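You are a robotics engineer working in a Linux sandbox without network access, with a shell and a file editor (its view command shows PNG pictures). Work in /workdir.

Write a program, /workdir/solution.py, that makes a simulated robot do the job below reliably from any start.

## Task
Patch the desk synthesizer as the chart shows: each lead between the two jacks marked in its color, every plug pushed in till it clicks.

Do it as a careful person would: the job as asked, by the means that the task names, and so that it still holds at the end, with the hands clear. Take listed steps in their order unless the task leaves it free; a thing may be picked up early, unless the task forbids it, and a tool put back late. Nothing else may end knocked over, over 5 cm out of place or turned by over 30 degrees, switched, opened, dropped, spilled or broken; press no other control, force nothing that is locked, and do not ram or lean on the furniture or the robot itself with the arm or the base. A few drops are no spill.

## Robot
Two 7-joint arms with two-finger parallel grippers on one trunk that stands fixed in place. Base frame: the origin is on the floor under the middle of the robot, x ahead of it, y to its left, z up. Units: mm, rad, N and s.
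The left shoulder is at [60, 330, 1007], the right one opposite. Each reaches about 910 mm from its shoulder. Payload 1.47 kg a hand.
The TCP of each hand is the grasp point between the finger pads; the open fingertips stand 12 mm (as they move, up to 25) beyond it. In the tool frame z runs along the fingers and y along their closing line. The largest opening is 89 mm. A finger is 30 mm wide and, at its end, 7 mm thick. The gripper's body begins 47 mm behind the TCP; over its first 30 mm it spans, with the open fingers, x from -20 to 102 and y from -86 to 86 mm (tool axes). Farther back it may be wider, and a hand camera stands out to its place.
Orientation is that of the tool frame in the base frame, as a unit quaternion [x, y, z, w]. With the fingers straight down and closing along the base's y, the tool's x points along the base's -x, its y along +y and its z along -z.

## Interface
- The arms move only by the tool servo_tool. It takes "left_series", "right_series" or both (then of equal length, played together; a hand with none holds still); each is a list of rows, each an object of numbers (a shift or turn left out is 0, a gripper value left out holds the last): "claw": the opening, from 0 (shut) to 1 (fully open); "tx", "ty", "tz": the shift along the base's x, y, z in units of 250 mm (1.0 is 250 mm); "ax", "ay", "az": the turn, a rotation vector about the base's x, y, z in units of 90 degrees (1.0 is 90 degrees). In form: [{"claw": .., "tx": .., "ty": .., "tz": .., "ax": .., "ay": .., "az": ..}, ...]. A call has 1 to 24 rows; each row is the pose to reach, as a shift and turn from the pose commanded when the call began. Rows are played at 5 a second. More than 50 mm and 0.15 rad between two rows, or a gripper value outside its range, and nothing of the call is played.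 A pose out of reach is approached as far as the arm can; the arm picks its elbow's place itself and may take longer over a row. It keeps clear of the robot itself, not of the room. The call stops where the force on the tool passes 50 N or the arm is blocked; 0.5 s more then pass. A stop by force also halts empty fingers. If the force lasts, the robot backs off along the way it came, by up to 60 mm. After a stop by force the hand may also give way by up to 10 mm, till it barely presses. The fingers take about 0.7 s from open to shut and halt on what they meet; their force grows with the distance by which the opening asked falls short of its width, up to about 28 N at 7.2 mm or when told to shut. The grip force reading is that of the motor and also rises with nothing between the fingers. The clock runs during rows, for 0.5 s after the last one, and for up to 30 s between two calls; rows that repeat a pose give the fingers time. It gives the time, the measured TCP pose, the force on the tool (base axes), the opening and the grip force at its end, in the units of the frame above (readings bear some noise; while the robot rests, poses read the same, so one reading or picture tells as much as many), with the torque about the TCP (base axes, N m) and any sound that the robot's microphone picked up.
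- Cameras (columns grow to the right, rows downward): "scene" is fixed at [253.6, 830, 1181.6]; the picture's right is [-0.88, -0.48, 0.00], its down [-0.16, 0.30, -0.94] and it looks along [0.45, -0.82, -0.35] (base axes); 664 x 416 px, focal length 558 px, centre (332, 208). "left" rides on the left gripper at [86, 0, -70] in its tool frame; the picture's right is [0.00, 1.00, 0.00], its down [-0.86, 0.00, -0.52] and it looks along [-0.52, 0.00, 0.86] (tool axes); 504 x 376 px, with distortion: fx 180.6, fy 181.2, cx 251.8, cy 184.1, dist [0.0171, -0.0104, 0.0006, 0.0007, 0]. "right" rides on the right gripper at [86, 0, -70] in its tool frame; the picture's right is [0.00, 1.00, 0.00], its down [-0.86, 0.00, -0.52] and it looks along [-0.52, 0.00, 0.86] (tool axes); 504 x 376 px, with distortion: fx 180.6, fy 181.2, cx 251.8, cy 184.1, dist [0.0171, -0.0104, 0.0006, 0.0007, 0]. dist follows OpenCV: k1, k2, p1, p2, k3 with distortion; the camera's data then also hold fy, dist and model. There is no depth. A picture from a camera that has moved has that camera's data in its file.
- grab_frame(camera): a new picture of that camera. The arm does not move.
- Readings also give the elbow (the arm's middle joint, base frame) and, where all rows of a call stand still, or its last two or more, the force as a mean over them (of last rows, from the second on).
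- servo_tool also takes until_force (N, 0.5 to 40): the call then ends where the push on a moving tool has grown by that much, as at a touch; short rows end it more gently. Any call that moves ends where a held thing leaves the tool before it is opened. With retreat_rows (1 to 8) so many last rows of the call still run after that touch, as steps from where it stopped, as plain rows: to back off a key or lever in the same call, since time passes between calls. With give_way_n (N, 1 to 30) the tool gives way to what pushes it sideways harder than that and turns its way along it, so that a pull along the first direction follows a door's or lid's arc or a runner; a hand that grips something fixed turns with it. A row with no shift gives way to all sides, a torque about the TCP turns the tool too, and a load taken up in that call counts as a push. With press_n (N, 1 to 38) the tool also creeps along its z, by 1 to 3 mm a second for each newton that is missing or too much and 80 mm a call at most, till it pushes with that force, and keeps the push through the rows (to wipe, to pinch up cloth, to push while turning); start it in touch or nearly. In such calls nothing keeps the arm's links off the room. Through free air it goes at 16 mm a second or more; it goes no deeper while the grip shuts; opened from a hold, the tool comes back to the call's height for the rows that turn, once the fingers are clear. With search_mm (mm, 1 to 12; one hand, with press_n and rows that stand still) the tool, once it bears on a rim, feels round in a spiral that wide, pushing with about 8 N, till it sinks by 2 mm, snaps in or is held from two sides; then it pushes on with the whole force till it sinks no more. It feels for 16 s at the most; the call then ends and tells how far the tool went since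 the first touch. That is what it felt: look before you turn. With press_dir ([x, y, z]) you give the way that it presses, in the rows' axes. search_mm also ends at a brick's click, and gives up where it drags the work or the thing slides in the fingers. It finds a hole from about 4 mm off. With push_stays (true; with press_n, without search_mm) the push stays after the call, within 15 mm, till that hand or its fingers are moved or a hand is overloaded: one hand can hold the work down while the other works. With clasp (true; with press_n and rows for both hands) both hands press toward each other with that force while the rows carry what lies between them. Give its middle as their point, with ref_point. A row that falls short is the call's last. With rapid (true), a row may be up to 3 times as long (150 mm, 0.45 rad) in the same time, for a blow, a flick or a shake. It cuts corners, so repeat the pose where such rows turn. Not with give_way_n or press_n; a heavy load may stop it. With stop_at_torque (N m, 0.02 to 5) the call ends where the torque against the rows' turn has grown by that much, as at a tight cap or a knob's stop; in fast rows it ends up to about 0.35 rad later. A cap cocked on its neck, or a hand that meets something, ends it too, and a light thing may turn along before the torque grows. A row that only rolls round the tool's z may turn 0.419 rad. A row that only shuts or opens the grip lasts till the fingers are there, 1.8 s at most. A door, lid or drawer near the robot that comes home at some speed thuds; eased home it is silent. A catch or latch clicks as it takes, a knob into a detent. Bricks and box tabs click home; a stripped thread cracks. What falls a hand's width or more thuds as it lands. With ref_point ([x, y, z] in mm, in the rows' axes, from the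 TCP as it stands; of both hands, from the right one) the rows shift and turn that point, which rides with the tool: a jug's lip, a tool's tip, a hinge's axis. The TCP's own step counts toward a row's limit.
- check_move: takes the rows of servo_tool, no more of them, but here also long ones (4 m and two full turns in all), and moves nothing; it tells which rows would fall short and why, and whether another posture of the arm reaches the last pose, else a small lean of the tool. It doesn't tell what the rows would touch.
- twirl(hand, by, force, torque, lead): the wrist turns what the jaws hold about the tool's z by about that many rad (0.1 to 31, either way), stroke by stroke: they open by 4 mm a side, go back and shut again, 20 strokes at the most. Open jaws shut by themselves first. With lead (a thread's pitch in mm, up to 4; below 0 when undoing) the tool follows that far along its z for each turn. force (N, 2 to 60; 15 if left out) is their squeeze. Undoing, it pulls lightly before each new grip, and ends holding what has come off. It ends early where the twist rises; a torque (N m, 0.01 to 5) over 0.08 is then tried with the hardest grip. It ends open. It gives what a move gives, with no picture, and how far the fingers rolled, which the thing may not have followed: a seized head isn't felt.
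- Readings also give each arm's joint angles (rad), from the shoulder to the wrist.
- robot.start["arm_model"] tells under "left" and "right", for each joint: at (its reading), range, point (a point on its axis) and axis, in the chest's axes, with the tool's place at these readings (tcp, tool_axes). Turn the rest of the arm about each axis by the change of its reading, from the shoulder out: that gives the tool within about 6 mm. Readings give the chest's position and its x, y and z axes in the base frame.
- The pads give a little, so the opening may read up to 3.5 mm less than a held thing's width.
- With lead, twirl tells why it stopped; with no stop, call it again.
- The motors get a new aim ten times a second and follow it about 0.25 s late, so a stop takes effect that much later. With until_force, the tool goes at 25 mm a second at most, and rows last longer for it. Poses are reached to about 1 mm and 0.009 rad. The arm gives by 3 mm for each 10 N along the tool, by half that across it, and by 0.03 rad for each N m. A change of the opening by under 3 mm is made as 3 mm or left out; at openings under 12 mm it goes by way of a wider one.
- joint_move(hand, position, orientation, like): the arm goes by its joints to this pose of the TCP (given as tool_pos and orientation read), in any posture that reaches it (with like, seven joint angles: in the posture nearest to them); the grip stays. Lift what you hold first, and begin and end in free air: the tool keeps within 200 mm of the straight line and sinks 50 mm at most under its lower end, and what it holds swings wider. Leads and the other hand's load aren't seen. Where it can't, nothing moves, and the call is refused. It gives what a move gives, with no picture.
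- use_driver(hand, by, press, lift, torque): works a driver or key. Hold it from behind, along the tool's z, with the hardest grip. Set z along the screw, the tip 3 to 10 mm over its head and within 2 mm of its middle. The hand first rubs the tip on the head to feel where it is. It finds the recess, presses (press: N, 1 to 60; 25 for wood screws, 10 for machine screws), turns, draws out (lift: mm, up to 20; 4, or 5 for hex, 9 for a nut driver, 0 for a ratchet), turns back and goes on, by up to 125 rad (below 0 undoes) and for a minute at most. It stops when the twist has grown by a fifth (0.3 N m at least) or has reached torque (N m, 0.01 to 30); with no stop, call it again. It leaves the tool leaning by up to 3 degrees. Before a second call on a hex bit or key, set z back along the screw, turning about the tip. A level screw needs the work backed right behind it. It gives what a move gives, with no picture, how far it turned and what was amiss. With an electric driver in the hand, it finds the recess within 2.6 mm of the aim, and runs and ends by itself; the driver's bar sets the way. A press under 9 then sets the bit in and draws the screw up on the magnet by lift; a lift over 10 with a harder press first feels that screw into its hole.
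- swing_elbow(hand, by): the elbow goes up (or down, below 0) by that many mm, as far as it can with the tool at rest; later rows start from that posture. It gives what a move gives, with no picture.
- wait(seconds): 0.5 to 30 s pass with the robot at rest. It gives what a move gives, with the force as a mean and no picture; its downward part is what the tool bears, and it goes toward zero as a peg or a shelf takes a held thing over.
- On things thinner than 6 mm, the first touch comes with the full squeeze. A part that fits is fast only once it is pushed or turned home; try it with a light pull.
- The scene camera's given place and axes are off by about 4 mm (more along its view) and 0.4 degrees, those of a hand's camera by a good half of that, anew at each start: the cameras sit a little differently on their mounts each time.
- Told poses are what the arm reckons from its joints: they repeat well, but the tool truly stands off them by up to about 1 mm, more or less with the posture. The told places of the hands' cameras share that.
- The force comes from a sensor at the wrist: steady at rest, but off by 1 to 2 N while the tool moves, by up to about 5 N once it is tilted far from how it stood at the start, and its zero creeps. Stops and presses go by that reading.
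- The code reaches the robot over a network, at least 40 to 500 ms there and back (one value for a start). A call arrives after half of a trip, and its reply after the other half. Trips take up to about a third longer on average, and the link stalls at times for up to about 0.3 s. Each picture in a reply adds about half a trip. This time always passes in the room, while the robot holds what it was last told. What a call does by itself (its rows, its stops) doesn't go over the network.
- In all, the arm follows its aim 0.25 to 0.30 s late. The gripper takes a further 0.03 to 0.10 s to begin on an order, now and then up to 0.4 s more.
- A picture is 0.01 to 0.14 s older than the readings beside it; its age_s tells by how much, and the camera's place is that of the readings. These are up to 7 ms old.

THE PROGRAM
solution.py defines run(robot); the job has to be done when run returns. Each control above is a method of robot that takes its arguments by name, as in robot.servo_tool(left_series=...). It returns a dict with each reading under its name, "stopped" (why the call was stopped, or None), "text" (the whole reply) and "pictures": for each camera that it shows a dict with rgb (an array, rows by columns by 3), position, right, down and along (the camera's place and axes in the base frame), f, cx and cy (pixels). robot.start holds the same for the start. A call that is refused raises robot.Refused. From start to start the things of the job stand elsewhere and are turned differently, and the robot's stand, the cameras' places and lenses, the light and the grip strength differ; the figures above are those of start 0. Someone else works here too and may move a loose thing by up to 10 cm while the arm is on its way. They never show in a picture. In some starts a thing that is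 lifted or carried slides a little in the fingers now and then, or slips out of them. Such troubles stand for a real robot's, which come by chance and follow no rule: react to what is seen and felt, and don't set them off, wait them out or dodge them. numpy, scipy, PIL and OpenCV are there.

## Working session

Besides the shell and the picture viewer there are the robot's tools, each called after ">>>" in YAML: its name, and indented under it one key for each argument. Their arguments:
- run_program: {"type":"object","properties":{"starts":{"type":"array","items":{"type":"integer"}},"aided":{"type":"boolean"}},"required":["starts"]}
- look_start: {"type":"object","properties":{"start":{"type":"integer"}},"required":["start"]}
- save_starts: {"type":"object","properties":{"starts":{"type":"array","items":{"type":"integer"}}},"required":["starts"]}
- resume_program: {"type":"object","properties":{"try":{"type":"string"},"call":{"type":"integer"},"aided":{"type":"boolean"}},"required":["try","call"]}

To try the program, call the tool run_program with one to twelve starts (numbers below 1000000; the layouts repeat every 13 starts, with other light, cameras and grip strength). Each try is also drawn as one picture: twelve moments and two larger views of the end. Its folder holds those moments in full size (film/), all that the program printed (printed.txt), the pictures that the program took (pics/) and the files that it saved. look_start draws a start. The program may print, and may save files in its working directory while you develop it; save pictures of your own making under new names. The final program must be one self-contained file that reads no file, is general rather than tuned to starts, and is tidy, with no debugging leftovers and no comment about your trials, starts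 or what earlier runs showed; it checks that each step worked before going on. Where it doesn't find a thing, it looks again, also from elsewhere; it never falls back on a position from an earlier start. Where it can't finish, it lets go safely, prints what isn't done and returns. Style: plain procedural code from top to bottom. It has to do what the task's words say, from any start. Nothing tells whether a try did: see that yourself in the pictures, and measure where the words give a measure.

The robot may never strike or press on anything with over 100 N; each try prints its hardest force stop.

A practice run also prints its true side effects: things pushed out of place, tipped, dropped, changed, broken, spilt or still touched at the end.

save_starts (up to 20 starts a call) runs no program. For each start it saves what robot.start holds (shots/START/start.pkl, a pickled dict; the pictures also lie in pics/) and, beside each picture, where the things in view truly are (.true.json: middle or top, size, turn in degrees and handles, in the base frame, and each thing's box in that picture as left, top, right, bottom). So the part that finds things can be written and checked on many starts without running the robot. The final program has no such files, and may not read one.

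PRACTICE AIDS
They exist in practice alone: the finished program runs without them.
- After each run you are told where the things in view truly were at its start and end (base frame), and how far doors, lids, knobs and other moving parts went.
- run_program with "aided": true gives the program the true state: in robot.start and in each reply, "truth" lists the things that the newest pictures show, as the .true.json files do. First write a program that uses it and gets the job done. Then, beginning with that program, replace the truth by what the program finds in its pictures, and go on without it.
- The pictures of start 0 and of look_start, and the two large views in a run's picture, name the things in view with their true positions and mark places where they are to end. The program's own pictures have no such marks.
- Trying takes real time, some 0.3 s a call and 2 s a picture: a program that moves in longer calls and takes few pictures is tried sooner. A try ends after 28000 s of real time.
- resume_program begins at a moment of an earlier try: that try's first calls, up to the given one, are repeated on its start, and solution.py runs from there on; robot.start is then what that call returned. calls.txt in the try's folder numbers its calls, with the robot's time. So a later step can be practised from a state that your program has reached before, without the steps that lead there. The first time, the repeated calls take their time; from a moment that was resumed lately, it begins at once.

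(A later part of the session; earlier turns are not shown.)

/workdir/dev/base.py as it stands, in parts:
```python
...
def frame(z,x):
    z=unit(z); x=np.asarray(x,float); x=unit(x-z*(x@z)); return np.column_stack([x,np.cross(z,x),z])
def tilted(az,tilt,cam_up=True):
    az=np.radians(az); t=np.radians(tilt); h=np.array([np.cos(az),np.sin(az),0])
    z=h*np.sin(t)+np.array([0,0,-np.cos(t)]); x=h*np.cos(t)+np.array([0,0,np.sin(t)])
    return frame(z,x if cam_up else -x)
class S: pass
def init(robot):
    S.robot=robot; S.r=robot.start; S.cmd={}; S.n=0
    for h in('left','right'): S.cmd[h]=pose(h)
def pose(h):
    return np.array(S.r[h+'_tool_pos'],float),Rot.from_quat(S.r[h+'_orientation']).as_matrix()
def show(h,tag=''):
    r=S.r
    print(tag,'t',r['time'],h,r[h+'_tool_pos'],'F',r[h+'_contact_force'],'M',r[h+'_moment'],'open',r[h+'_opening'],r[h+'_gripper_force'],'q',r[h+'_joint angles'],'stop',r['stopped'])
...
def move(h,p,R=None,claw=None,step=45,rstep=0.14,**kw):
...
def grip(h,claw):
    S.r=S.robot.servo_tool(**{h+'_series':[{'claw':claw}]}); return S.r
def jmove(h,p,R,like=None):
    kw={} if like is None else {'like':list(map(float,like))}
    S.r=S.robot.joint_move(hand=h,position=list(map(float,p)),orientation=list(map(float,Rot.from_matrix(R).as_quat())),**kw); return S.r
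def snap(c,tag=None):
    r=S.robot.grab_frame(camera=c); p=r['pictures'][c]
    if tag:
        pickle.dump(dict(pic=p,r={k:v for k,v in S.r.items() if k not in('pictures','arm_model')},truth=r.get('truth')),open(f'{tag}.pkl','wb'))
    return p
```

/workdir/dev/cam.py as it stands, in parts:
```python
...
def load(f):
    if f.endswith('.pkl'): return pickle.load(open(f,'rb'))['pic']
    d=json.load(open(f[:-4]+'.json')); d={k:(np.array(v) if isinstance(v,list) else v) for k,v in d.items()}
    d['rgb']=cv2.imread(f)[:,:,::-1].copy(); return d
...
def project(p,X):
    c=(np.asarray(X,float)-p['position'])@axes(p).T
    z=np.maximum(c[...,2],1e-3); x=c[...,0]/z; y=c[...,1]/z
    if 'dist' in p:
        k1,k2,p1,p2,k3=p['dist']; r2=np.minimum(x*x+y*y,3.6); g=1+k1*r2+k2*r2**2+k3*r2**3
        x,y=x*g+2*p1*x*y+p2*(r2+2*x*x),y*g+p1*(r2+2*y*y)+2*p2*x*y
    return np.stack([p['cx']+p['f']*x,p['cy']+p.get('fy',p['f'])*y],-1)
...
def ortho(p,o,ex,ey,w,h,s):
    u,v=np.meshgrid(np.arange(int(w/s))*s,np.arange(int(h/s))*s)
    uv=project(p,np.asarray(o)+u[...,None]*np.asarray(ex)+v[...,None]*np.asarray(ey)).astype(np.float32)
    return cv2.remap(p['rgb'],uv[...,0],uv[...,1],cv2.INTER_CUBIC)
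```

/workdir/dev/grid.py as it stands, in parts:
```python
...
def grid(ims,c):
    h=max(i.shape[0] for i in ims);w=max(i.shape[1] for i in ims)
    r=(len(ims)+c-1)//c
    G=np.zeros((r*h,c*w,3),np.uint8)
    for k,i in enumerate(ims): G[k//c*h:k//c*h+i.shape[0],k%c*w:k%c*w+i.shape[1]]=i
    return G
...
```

View /workdir/v/a.png

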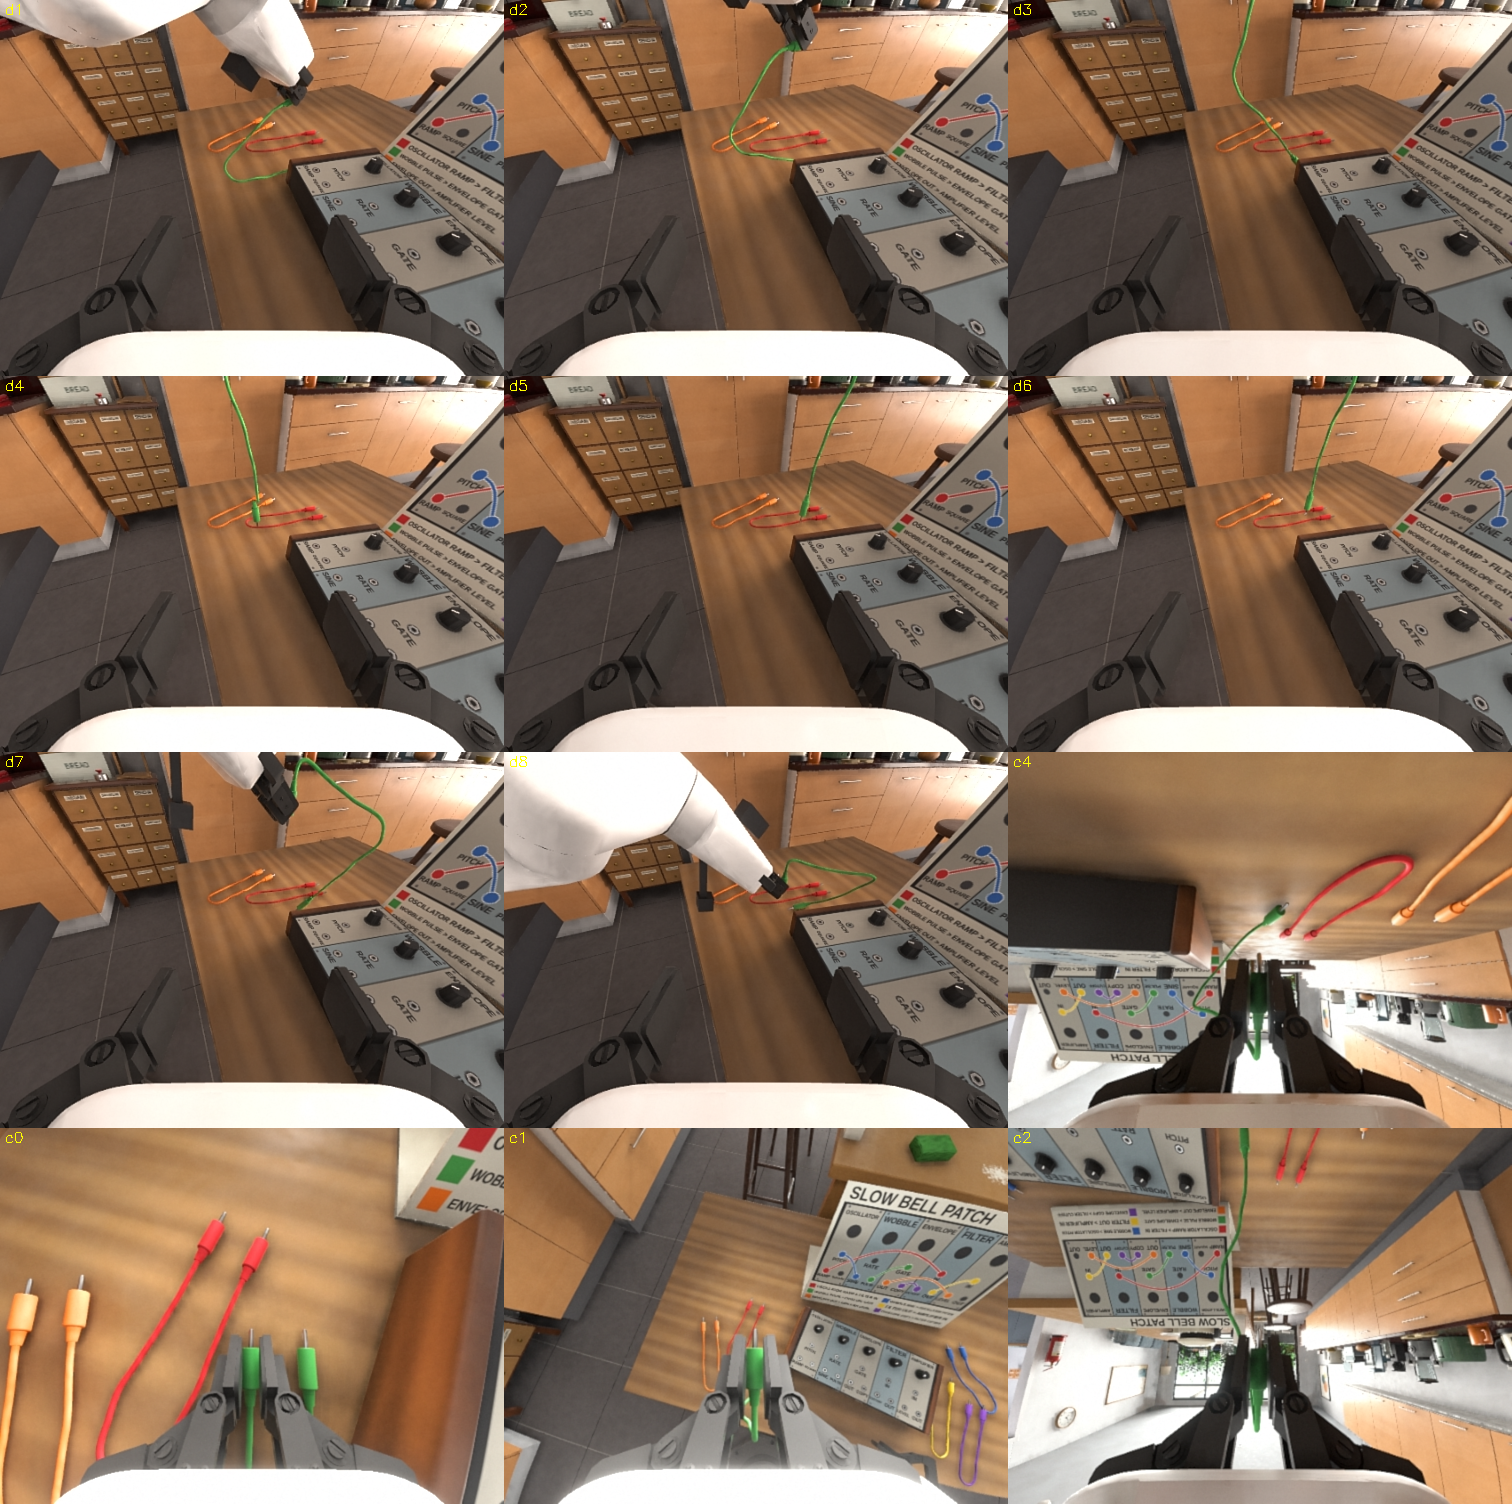

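View /workdir/v/b.png

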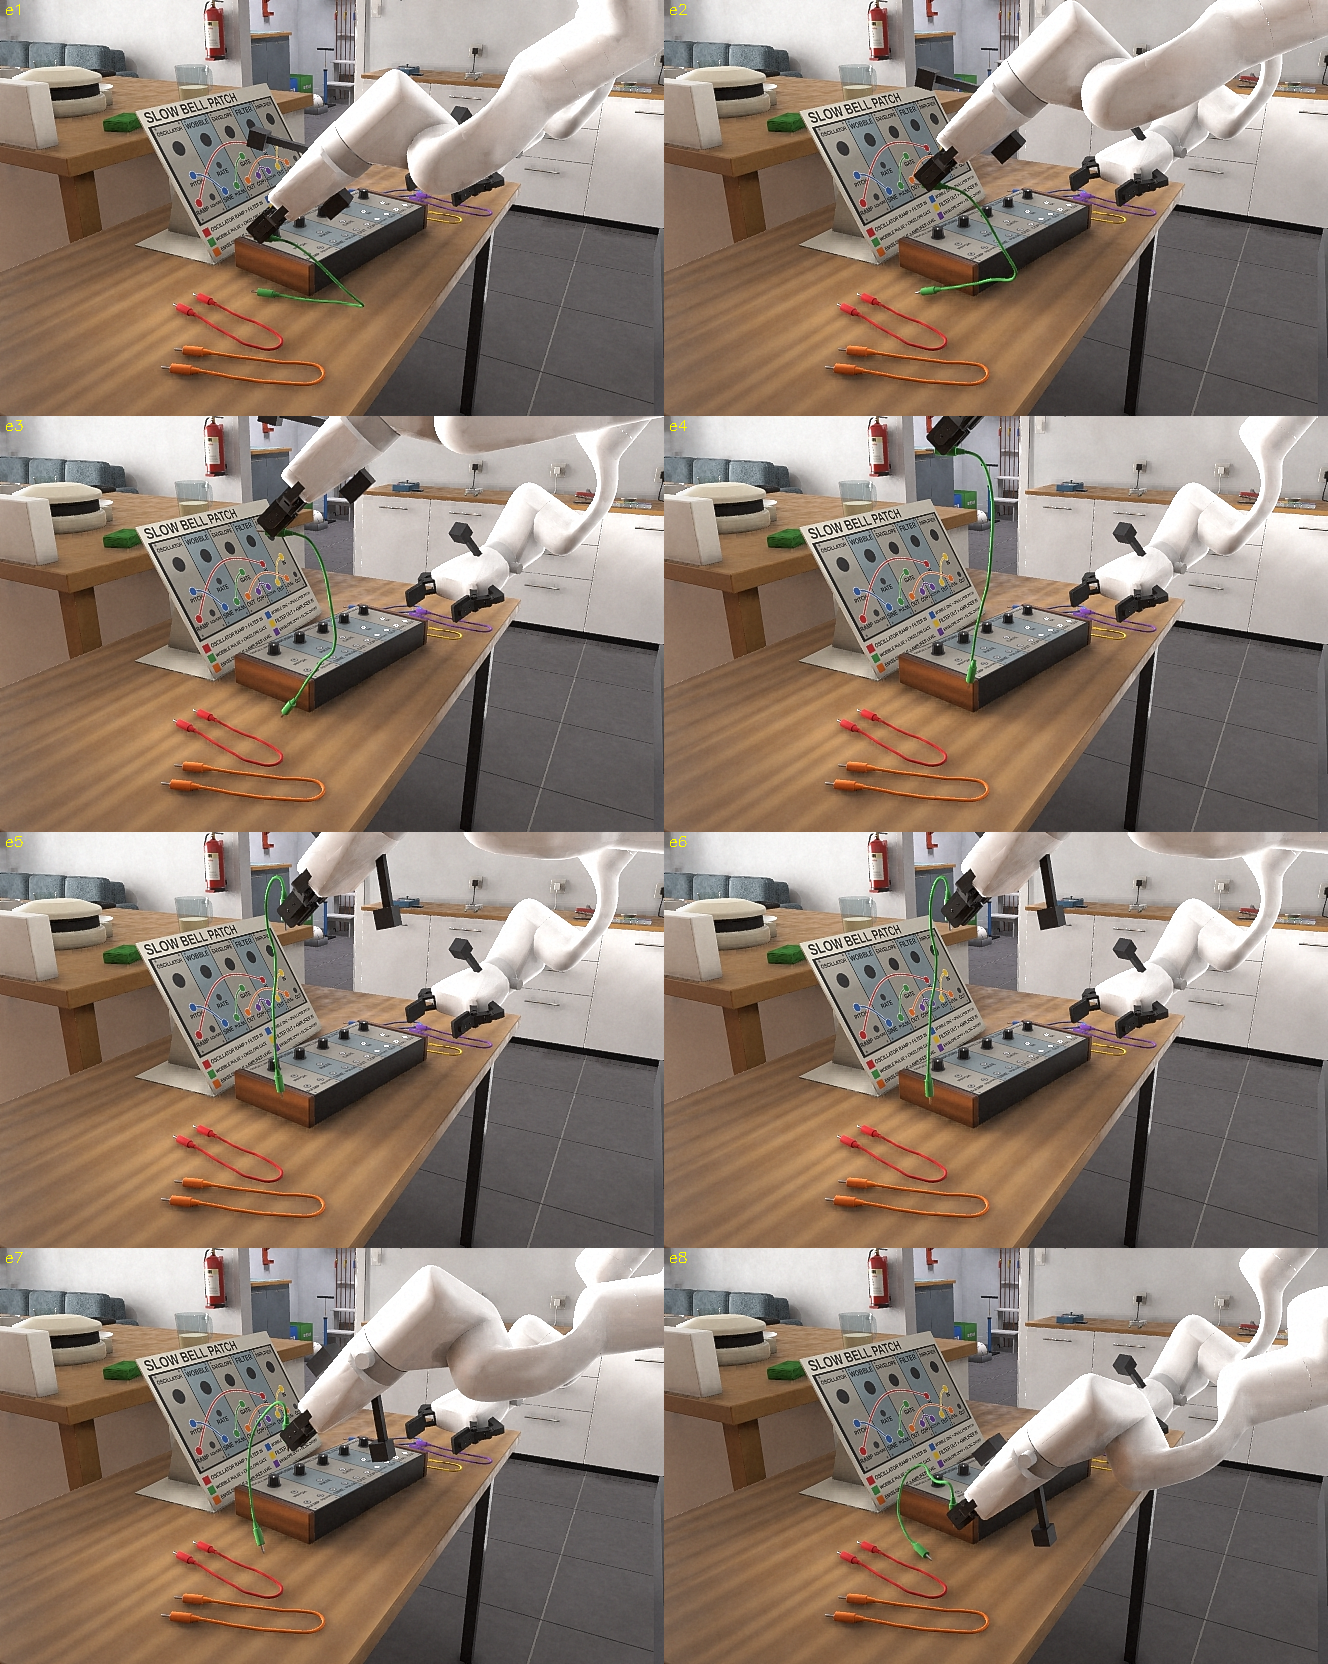

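```bash
cd /workdir; cat > dev/kin.py <<'EOF'
import numpy as np, pickle
from scipy.spatial.transform import Rotation as Rot
from scipy.optimize import least_squares
M=pickle.load(open('/workdir/shots/0/start.pkl','rb'))['arm_model']
CH=np.array([0,0,1007.])
def fk(h,q,pts=False):
    m=M[h]; R=np.eye(3); t=np.zeros(3); P=[]
    for a,p,d in zip(m['axis'],m['point'],np.asarray(q)-m['at']):
        P.append(R@p+t+CH)
        r=Rot.from_rotvec(np.array(a)/np.linalg.norm(a)*d).as_matrix(); t=t+R@(p-r@p); R=R@r
    out=(R@m['tcp']+t+CH,R@np.array(m['tool_axes']).T)
    return out+(np.array(P),) if pts else out
def ik(h,p,R,q0,w=2.0):
    lo,hi=np.array(M[h]['range']).T; q0=np.clip(q0,lo+0.03,hi-0.03)
    def f(q):
        a,b=fk(h,q); return np.r_[a-p,300*Rot.from_matrix(b@R.T).as_rotvec(),w*(q-q0)]
    s=least_squares(f,q0,bounds=(lo+0.02,hi-0.02)); return s.x,np.linalg.norm(s.fun[:6])
EOF
python3 - <<'EOF'
import sys; sys.path.insert(0,'dev')
from cam import *; from grid import grid; from kin import *
ims=[]
for f in ['runs/003_start0/b2.pkl','runs/004_start0/d8.pkl','runs/004_start0/e1.pkl','runs/004_start0/e8.pkl']:
    d=pickle.load(open(f,'rb')); r=d['r']; p=np.array(r['left_tool_pos']); R=Rot.from_quat(r['left_orientation']).as_matrix()
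    a,b,P=fk('left',r['left_joint angles'],True); print((a-p).round(1), ((P-p)@R).round(0).tolist(), ((d['pic']['position']-p)@R).round(0))
    o=ortho(d['pic'],p+R@[150,0,-300],R[:,2],-R[:,0],360,300,0.5)[:,:,::-1].copy()
    for k in range(-300,61,50): cv2.line(o,((k+300)*2,0),((k+300)*2,600),(0,255,255),1); cv2.putText(o,str(k),((k+300)*2+2,12),0,0.4,(0,0,255))
    for k in range(-100,151,50): cv2.line(o,(0,(150-k)*2),(720,(150-k)*2),(0,255,255),1); cv2.putText(o,str(k),(2,(150-k)*2-2),0,0.4,(0,0,255))
    ims.append(o)
cv2.imwrite('v/a.png',grid(ims,2))
EOF
```

```text
[0.2 0.3 0.5] [[-251.0, -273.0, -575.0], [-251.0, -273.0, -575.0], [-53.0, -62.0, -620.0], [-52.0, -52.0, -568.0], [13.0, 75.0, -247.0], [13.0, 75.0, -247.0], [0.0, -0.0, -150.0]] [  21.  287. -290.]
[-0.1 -0.1  0.4] [[284.0, 129.0, -536.0], [284.0, 129.0, -536.0], [240.0, -157.0, -584.0], [211.0, -160.0, -541.0], [47.0, -60.0, -247.0], [47.0, -60.0, -247.0], [-0.0, 0.0, -150.0]] [ -25. -263. -217.]
[ 0.3 -0.1  0. ] [[-323.0, -272.0, -489.0], [-323.0, -272.0, -489.0], [-195.0, -47.0, -625.0], [-175.0, -31.0, -579.0], [-74.0, 19.0, -247.0], [-74.0, 19.0, -247.0], [-0.0, 0.0, -150.0]] [  25. -704. -387.]
[-0.1 -0.1  0.4] [[284.0, 129.0, -536.0], [284.0, 129.0, -536.0], [240.0, -157.0, -584.0], [211.0, -160.0, -541.0], [47.0, -60.0, -247.0], [47.0, -60.0, -247.0], [-0.0, 0.0, -150.0]] [  23.  628. -524.]
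```

View /workdir/v/a.png

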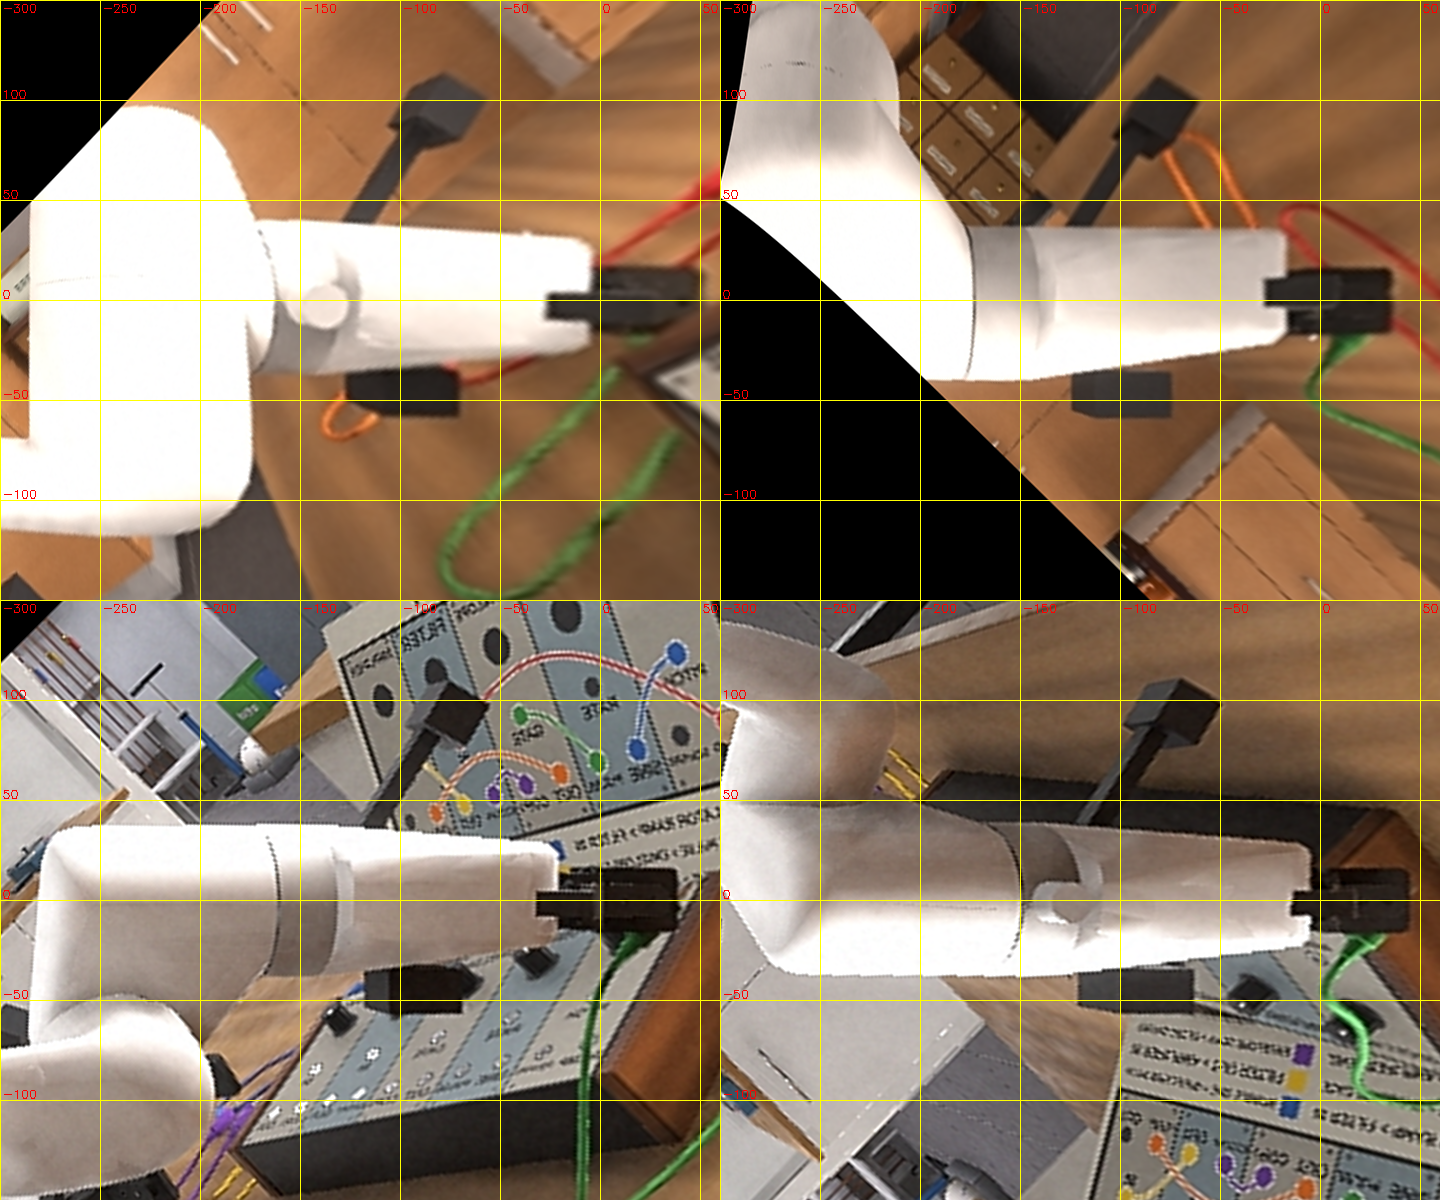

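```bash
cd /workdir; cat dev/base.py > solution.py; cat >> solution.py <<'EOF'
def snd():
    t=S.r['text']; 
    ex=[l for l in t.split('\n') if not l.startswith(('left_','right_','chest','time','left joints','right joints'))]
    if ex: print('     >>',ex,[k for k in S.r if not k.startswith(('left','right','chest'))])
def run(robot):
    init(robot)
    h='left'
    c=np.array([713,221,746.]); az=15; d=np.array([np.cos(np.radians(az)),np.sin(np.radians(az)),0])
    R=tilted(az,10,False)
    tcp=c+d*(11.5-2)+[0,0,-5.2+5.2]-R@[-15,0,25]
    jmove(h,tcp+[-30,0,120],R)
    move(h,tcp+[0,0,40],R,claw=0.33)
    move(h,tcp,R,step=10); show(h); grip(h,0); show(h); snap(h,'c0')
    p0,R0=pose(h); tip=R0.T@(c+d*25.5-p0); print('tip',tip)
    move(h,tcp+[-60,0,250],R,step=25)
    R2=tilted(-10,80)
    J=np.array([701.3,-46.5,798.])
    jmove(h,[640,100,1100],R2,like=[0.3,0.65,0.3,1.7,-2.4,0.7,2.5]); show(h)
    move(h,J+[0,0,200]-R2@tip,R2,step=25)
    move(h,J+[0,0,12]-R2@tip,R2,step=20); show(h); snap(h,'c1')
    jmove('right',[690,-190,850],frame([0.2,1,-0.1],[0,0,1])); snap('right','d1'); snap('scene','e1')
    move(h,J+[0,0,2]-R2@tip,R2,step=5); show(h); snap(h,'c2'); snap('right','d2')
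    S.r=robot.servo_tool(left_series=[{}]*10,press_n=20,search_mm=5,press_dir=[0,0,-1]); show(h); snd()
    snap(h,'c3'); snap('right','d3')
    S.r=robot.wait(seconds=1); show(h); snd()
    grip(h,0.24); show(h); snd(); snap('right','d4'); snap('scene','e2')
EOF
```

```text
(no output)
```

>>> run_program:
  starts: [0]

```text
start 0: the program crashed; ended at 9 s after 7 calls; force stops 0; side effects: sy green lead a is still touched; picture: runs/005_start0/film.png
truly, at the start (base frame, mm): red patch lead middle [697.0, 275.0, 743.0]; red plug middle [804.0, 279.0, 746.0], turned -99.0 degrees; red plug middle [798.0, 239.0, 746.0], turned -99.0 degrees; blue patch lead middle [739.0, -392.0, 743.0]; blue plug middle [829.0, -352.0, 746.0], turned -70.0 degrees; green patch lead middle [617.0, 174.0, 743.0]; green plug middle [713.0, 221.0, 746.0], turned -75.0 degrees; green plug middle [723.0, 182.0, 746.0], turned -75.0 degrees; yellow patch lead middle [617.0, -297.0, 743.0]; yellow plug middle [722.0, -319.0, 746.0], turned -91.0 degrees; orange patch lead middle [613.0, 339.0, 743.0]; orange plug middle [705.0, 393.0, 746.0], turned -70.0 degrees; orange plug middle [719.0, 356.0, 746.0], turned -70.0 degrees; purple patch lead middle [570.0, -378.0, 743.0]; purple plug middle [677.0, -369.0, 746.0], turned -96.0 degrees; purple plug middle [673.0, -409.0, 746.0], turned -96.0 degrees
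truly, at the end (base frame, mm): red patch lead middle [697.0, 275.0, 743.0]; red plug middle [804.0, 279.0, 746.0], turned -99.0 degrees; red plug middle [798.0, 239.0, 746.0], turned -99.0 degrees; blue patch lead middle [739.0, -392.0, 743.0]; blue plug middle [829.0, -352.0, 746.0], turned -70.0 degrees; green patch lead middle [603.0, 198.0, 876.0]; green plug middle [653.0, 220.0, 996.0], turned -75.0 degrees; green plug middle [708.0, 178.0, 755.0], turned 161.0 degrees; yellow patch lead middle [617.0, -297.0, 743.0]; orange patch lead middle [613.0, 339.0, 743.0]; orange plug middle [705.0, 393.0, 746.0], turned -70.0 degrees; orange plug middle [719.0, 356.0, 746.0], turned -70.0 degrees; purple patch lead middle [570.0, -378.0, 743.0]; purple plug middle [677.0, -369.0, 746.0], turned -96.0 degrees; purple plug middle [673.0, -409.0, 746.0], turned -96.0 degrees; oscillator knob middle [773.0, 77.0, 806.0], turned to 0.0 degrees (shut 0.0, open 270.0)
truly, parts that move: oscillator knob turns from 0 (shut) to 270 (open) degrees: 0 at the start, 0 to 0 on the way, 0 at the end
 t 4.8 left [703.4, 219.2, 767.8] F [0.0, 0.0, 0.1] M [0.0, 0.0, 0.0] open 28.7 0.1 q [-0.045, 0.787, 0.288, 1.569, -0.436, 0.689, -2.41] stop None
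 t 6.0 left [703.3, 219.2, 767.9] F [-0.2, 0.1, 0.1] M [0.0, -0.01, 0.0] open 11.9 28.0 q [-0.045, 0.785, 0.288, 1.569, -0.436, 0.689, -2.41] stop None
tip [-30.95961955  -0.86000881  27.74086222]
Traceback (most recent call last):
  File "solution.py", line 63, in run
    jmove(h,[640,100,1100],R2,like=[0.3,0.65,0.3,1.7,-2.4,0.7,2.5]); show(h)
    ~~~~~^^^^^^^^^^^^^^^^^^^^^^^^^^^^^^^^^^^^^^^^^^^^^^^^^^^^^^^^^^
  File "solution.py", line 40, in jmove
    S.r=S.robot.joint_move(hand=h,position=list(map(float,p)),orientation=list(map(float,Rot.from_matrix(R).as_quat())),**kw); return S.r
        ~~~~~~~~~~~~~~~~~~^^^^^^^^^^^^^^^^^^^^^^^^^^^^^^^^^^^^^^^^^^^^^^^^^^^^^^^^^^^^^^^^^^^^^^^^^^^^^^^^^^^^^^^^^^^^^^^^^^^
Refused: it found no way there; nothing moved
```

```bash
cd /workdir; cat > dev/k1.py <<'EOF'
import sys; sys.path.insert(0,'dev')
from kin import *; from base import tilted
np.set_printoptions(precision=2,suppress=True,linewidth=200)
for h,s in(('left',1),('right',-1)):
  for name,p,az,t in [('survey',[600,300,950],0,40),('ins',[660,100,823],-10,80),('ins2',[660,-100,823],-20,80),('ins3',[720,-180,823],-10,80),('hold',[650,280,1300],-5,45),('holdfar',[650,-280,1250],-45,80),('catch',[650,280,950],10,80),('catchfar',[650,-280,950],-45,80),('pick',[860,500,768],20,50),('pick2',[600,300,768],-30,31)]:
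    p=np.array(p)*[1,s,1]; R=tilted(az*s,t)
    for q0 in ([0,0.5,0,1.7,0,-0.3,0],[0,0.5,0.5*s,1.7,-2.4*s,0.7,2.4*s],[0,0.5,-0.5*s,1.7,2.4*s,0.7,-2.4*s]):
        q,e=ik(h,p,R,np.array(q0,float)); P=fk(h,q,True)[2]
        print(h,name,q,round(e,1),'elbow',P[3].round(),'wrist',P[5].round())
EOF
python3 dev/k1.py
```

```text
left survey [-0.05 -0.03  0.06  2.46 -0.34  0.02  0.35] 0.1 elbow [ 104.  329. 1301.] wrist [ 387.  326. 1093.]
left survey [ 0.08 -0.03 -0.07  2.45 -0.39  0.02  0.39] 0.5 elbow [ 104.  330. 1301.] wrist [ 387.  328. 1094.]
left survey [ 0.04  0.18  0.09  1.91  2.87 -0.37 -2.79] 0.1 elbow [ 163.  321. 1286.] wrist [ 496.  274. 1185.]
left ins [ 0.41  1.01  0.1   2.01  0.31 -1.3  -0.12] 0.0 elbow [ 310.  214. 1120.] wrist [406. 135. 791.]
left ins [-0.03  0.65  0.47  2.15 -2.89  1.07  2.77] 0.0 elbow [ 276.  312. 1211.] wrist [438. 167. 936.]
left ins [ 0.3   0.57 -0.01  2.14  3.03  0.96 -3.03] 68.7 elbow [ 253.  270. 1225.] wrist [457. 209. 946.]
left ins2 [ 0.72  1.18  0.11  1.53  0.49 -1.04 -0.29] 0.0 elbow [ 275.  134. 1071.] wrist [412. -33. 794.]
left ins2 [ 0.26  0.89  0.51  1.74 -2.77  0.96  2.56] 0.0 elbow [ 302.  238. 1155.] wrist [456.  18. 929.]
left ins2 [ 0.53  0.79  0.03  1.71  3.03  0.73 -3.03] 90.4 elbow [ 271.  204. 1175.] wrist [495.  59. 947.]
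left ins3 [ 1.01  1.63 -0.43  0.54  1.55 -0.6  -0.84] 32.1 elbow [233.  97. 943.] wrist [ 447. -156.  824.]
left ins3 [ 0.5   1.22  0.48  1.11 -2.45  0.91  2.25] 0.0 elbow [ 304.  169. 1064.] wrist [499. -81. 913.]
left ins3 [ 1.01  1.63 -0.46  0.54  1.58 -0.59 -0.84] 32.1 elbow [233.  97. 942.] wrist [ 447. -156.  824.]
left hold [ 0.04 -0.07  0.04  1.52  0.01  0.91 -0.01] 0.0 elbow [  93.  327. 1303.] wrist [ 422.  299. 1421.]
left hold [ 0.35  0.72 -1.67  0.46 -1.66 -1.52  2.86] 39.9 elbow [ 256.  314. 1230.] wrist [ 490.  315. 1492.]
left hold [ 0.07 -0.07  0.01  1.52  0.    0.91 -0.01] 0.1 elbow [  93.  327. 1303.] wrist [ 422.  300. 1421.]
left holdfar [ 0.8   0.78 -0.    0.9  -0.11  0.07  0.11] 0.1 elbow [ 230.  156. 1178.] wrist [ 475.  -93. 1218.]
left holdfar [ 0.36  1.03  1.16  0.76 -1.62  0.41  0.71] 0.2 elbow [ 288.  192. 1140.] wrist [ 506.  -66. 1236.]
left holdfar [ 1.24  1.02 -1.11  0.76  1.51  0.37 -0.63] 0.2 elbow [ 190.   98. 1141.] wrist [ 439. -132. 1232.]
left catch [ 0.27  0.54  0.03  2.35  0.51 -1.18 -0.13] 0.0 elbow [ 248.  276. 1231.] wrist [400. 225. 919.]
left catch [-0.18  0.16  0.37  2.34 -2.63  0.82  2.79] 0.0 elbow [ 156.  328. 1289.] wrist [ 418.  266. 1063.]
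left catch [ 1.61  1.4  -1.47  2.22  3.03  0.41 -1.62] 0.1 elbow [ 101.   38. 1051.] wrist [424. 163. 996.]
left catchfar [ 0.78  1.11  0.09  1.19  0.08 -0.56 -0.14] 0.0 elbow [ 261.  126. 1089.] wrist [ 461. -107.  919.]
left catchfar [ 0.41  1.08  0.66  1.03 -2.89  0.29  2.33] 0.1 elbow [ 303.  190. 1108.] wrist [ 524.  -75. 1044.]
left catchfar [ 1.08  1.03 -0.46  0.99  3.03  0.22 -2.64] 0.1 elbow [ 211.   98. 1116.] wrist [ 461. -142. 1059.]
left pick [-0.02  1.21 -0.26  1.2   0.14 -0.1   0.2 ] 0.0 elbow [ 351.  350. 1064.] wrist [632. 433. 869.]
left pick [-0.56  1.28  0.57  1.03 -1.75  0.33  1.31] 0.1 elbow [ 324.  462. 1048.] wrist [645. 500. 912.]
left pick [-0.26  1.46  0.75  0.56  1.61 -0.54 -2.16] 22.5 elbow [ 355.  372. 1001.] wrist [702. 383. 953.]
left pick2 [-0.71  0.58  0.62  2.33 -0.37 -0.1  -0.38] 0.1 elbow [ 229.  435. 1228.] wrist [423. 369. 943.]
left pick2 [-0.47  0.68  0.38  1.81 -2.74 -0.3   2.05] 0.0 elbow [ 266.  412. 1205.] wrist [550. 407. 998.]
left pick2 [ 0.47  0.48 -0.41  2.17  1.59  0.37 -1.86] 0.1 elbow [ 228.  268. 1245.] wrist [470. 291. 991.]
right survey [-0.05 -0.03  0.06  2.46 -0.34  0.02  0.35] 0.1 elbow [ 104. -329. 1301.] wrist [ 387. -326. 1093.]
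right survey [ 0.04  0.18  0.09  1.91  2.87 -0.37 -2.79] 0.1 elbow [ 163. -321. 1286.] wrist [ 496. -274. 1185.]
right survey [ 0.07 -0.03 -0.07  2.45 -0.39  0.02  0.39] 0.5 elbow [ 104. -330. 1301.] wrist [ 387. -328. 1094.]
right ins [ 0.41  1.    0.1   2.01  0.31 -1.3  -0.12] 0.0 elbow [ 310. -215. 1120.] wrist [ 406. -135.  792.]
right ins [ 0.3   0.57 -0.01  2.14  3.03  0.96 -3.03] 68.7 elbow [ 253. -270. 1225.] wrist [ 457. -209.  946.]
right ins [-0.03  0.65  0.47  2.15 -2.89  1.07  2.77] 0.0 elbow [ 276. -312. 1211.] wrist [ 438. -167.  936.]
right ins2 [ 0.72  1.18  0.11  1.53  0.49 -1.04 -0.29] 0.0 elbow [ 275. -134. 1071.] wrist [412.  33. 794.]
right ins2 [ 0.53  0.79  0.03  1.71  3.03  0.73 -3.03] 90.4 elbow [ 271. -204. 1175.] wrist [495. -58. 947.]
right ins2 [ 0.26  0.89  0.51  1.74 -2.77  0.96  2.56] 0.0 elbow [ 302. -238. 1155.] wrist [456. -18. 929.]
right ins3 [ 1.01  1.63 -0.43  0.54  1.55 -0.6  -0.84] 32.1 elbow [233. -97. 943.] wrist [447. 156. 824.]
right ins3 [ 1.01  1.63 -0.46  0.54  1.58 -0.59 -0.84] 32.1 elbow [233. -97. 942.] wrist [447. 156. 824.]
right ins3 [ 0.5   1.22  0.48  1.11 -2.45  0.91  2.25] 0.0 elbow [ 304. -169. 1064.] wrist [499.  81. 913.]
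right hold [ 0.04 -0.07  0.04  1.52  0.01  0.91 -0.01] 0.0 elbow [  93. -327. 1303.] wrist [ 423. -299. 1421.]
right hold [ 0.07 -0.07  0.01  1.52  0.    0.91 -0.01] 0.1 elbow [  93. -327. 1303.] wrist [ 423. -300. 1421.]
right hold [ 0.35  0.72 -1.67  0.46 -1.66 -1.52  2.86] 39.9 elbow [ 256. -314. 1230.] wrist [ 491. -315. 1492.]
right holdfar [ 0.8   0.78 -0.    0.9  -0.11  0.07  0.11] 0.1 elbow [ 230. -156. 1178.] wrist [ 475.   93. 1219.]
right holdfar [ 1.24  1.02 -1.11  0.75  1.51  0.37 -0.63] 0.2 elbow [ 190.  -98. 1141.] wrist [ 439.  132. 1232.]
right holdfar [ 0.36  1.03  1.16  0.75 -1.62  0.41  0.71] 0.2 elbow [ 287. -192. 1140.] wrist [ 506.   66. 1236.]
right catch [ 0.27  0.54  0.03  2.35  0.51 -1.18 -0.14] 0.0 elbow [ 248. -276. 1232.] wrist [ 400. -226.  919.]
right catch [ 1.61  1.4  -1.47  2.22  3.03  0.41 -1.62] 0.1 elbow [ 101.  -38. 1051.] wrist [ 424. -163.  996.]
right catch [-0.18  0.16  0.37  2.34 -2.63  0.82  2.79] 0.0 elbow [ 156. -328. 1289.] wrist [ 418. -266. 1063.]
right catchfar [ 0.78  1.11  0.09  1.19  0.08 -0.56 -0.14] 0.0 elbow [ 261. -126. 1089.] wrist [461. 107. 919.]
right catchfar [ 1.08  1.03 -0.46  0.99  3.03  0.22 -2.64] 0.1 elbow [ 211.  -98. 1116.] wrist [ 461.  142. 1059.]
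right catchfar [ 0.41  1.08  0.66  1.03 -2.89  0.29  2.32] 0.1 elbow [ 303. -190. 1108.] wrist [ 524.   75. 1044.]
right pick [-0.02  1.21 -0.26  1.2   0.14 -0.1   0.2 ] 0.0 elbow [ 352. -351. 1064.] wrist [ 632. -433.  870.]
right pick [-0.26  1.46  0.75  0.56  1.61 -0.54 -2.17] 22.5 elbow [ 355. -372. 1001.] wrist [ 702. -383.  953.]
right pick [-0.56  1.28  0.57  1.03 -1.75  0.33  1.31] 0.1 elbow [ 324. -462. 1048.] wrist [ 645. -500.  912.]
right pick2 [-0.71  0.58  0.62  2.33 -0.37 -0.1  -0.38] 0.1 elbow [ 229. -435. 1228.] wrist [ 424. -369.  943.]
right pick2 [ 0.47  0.48 -0.41  2.17  1.59  0.37 -1.86] 0.1 elbow [ 228. -268. 1245.] wrist [ 470. -291.  991.]
right pick2 [-0.46  0.68  0.38  1.81 -2.74 -0.3   2.05] 0.0 elbow [ 267. -412. 1205.] wrist [ 550. -407.  998.]
```

```bash
cd /workdir; cat dev/base.py > solution.py; cat >> solution.py <<'EOF'
def run(robot):
    init(robot)
    for h,s in(('left',1),('right',-1)):
        jmove(h,[600,330*s,960],tilted(0,40),like=[-0.5,0.2,0.6,2.3,-1.2,0.2,1.1]); show(h); snap(h,h+'0')
    snap('scene','scene')
    for h,s in(('left',1),('right',-1)):
        move(h,[670,340*s,860],tilted(0,40)); show(h); snap(h,h+'1')
        move(h,[660,120*s,880],tilted(10*s,40)); show(h); snap(h,h+'2')
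        move(h,[630,0*s,900],tilted(-25*s,35)); show(h); snap(h,h+'3')
        move(h,[620,-60*s,880],tilted(-30*s,80)); show(h); snap(h,h+'4')
        move(h,[640,60*s,920],tilted(-10*s,80)); show(h); snap(h,h+'5')
        move(h,[600,330*s,960],tilted(0,60)); show(h)
EOF
```

```text
(no output)
```

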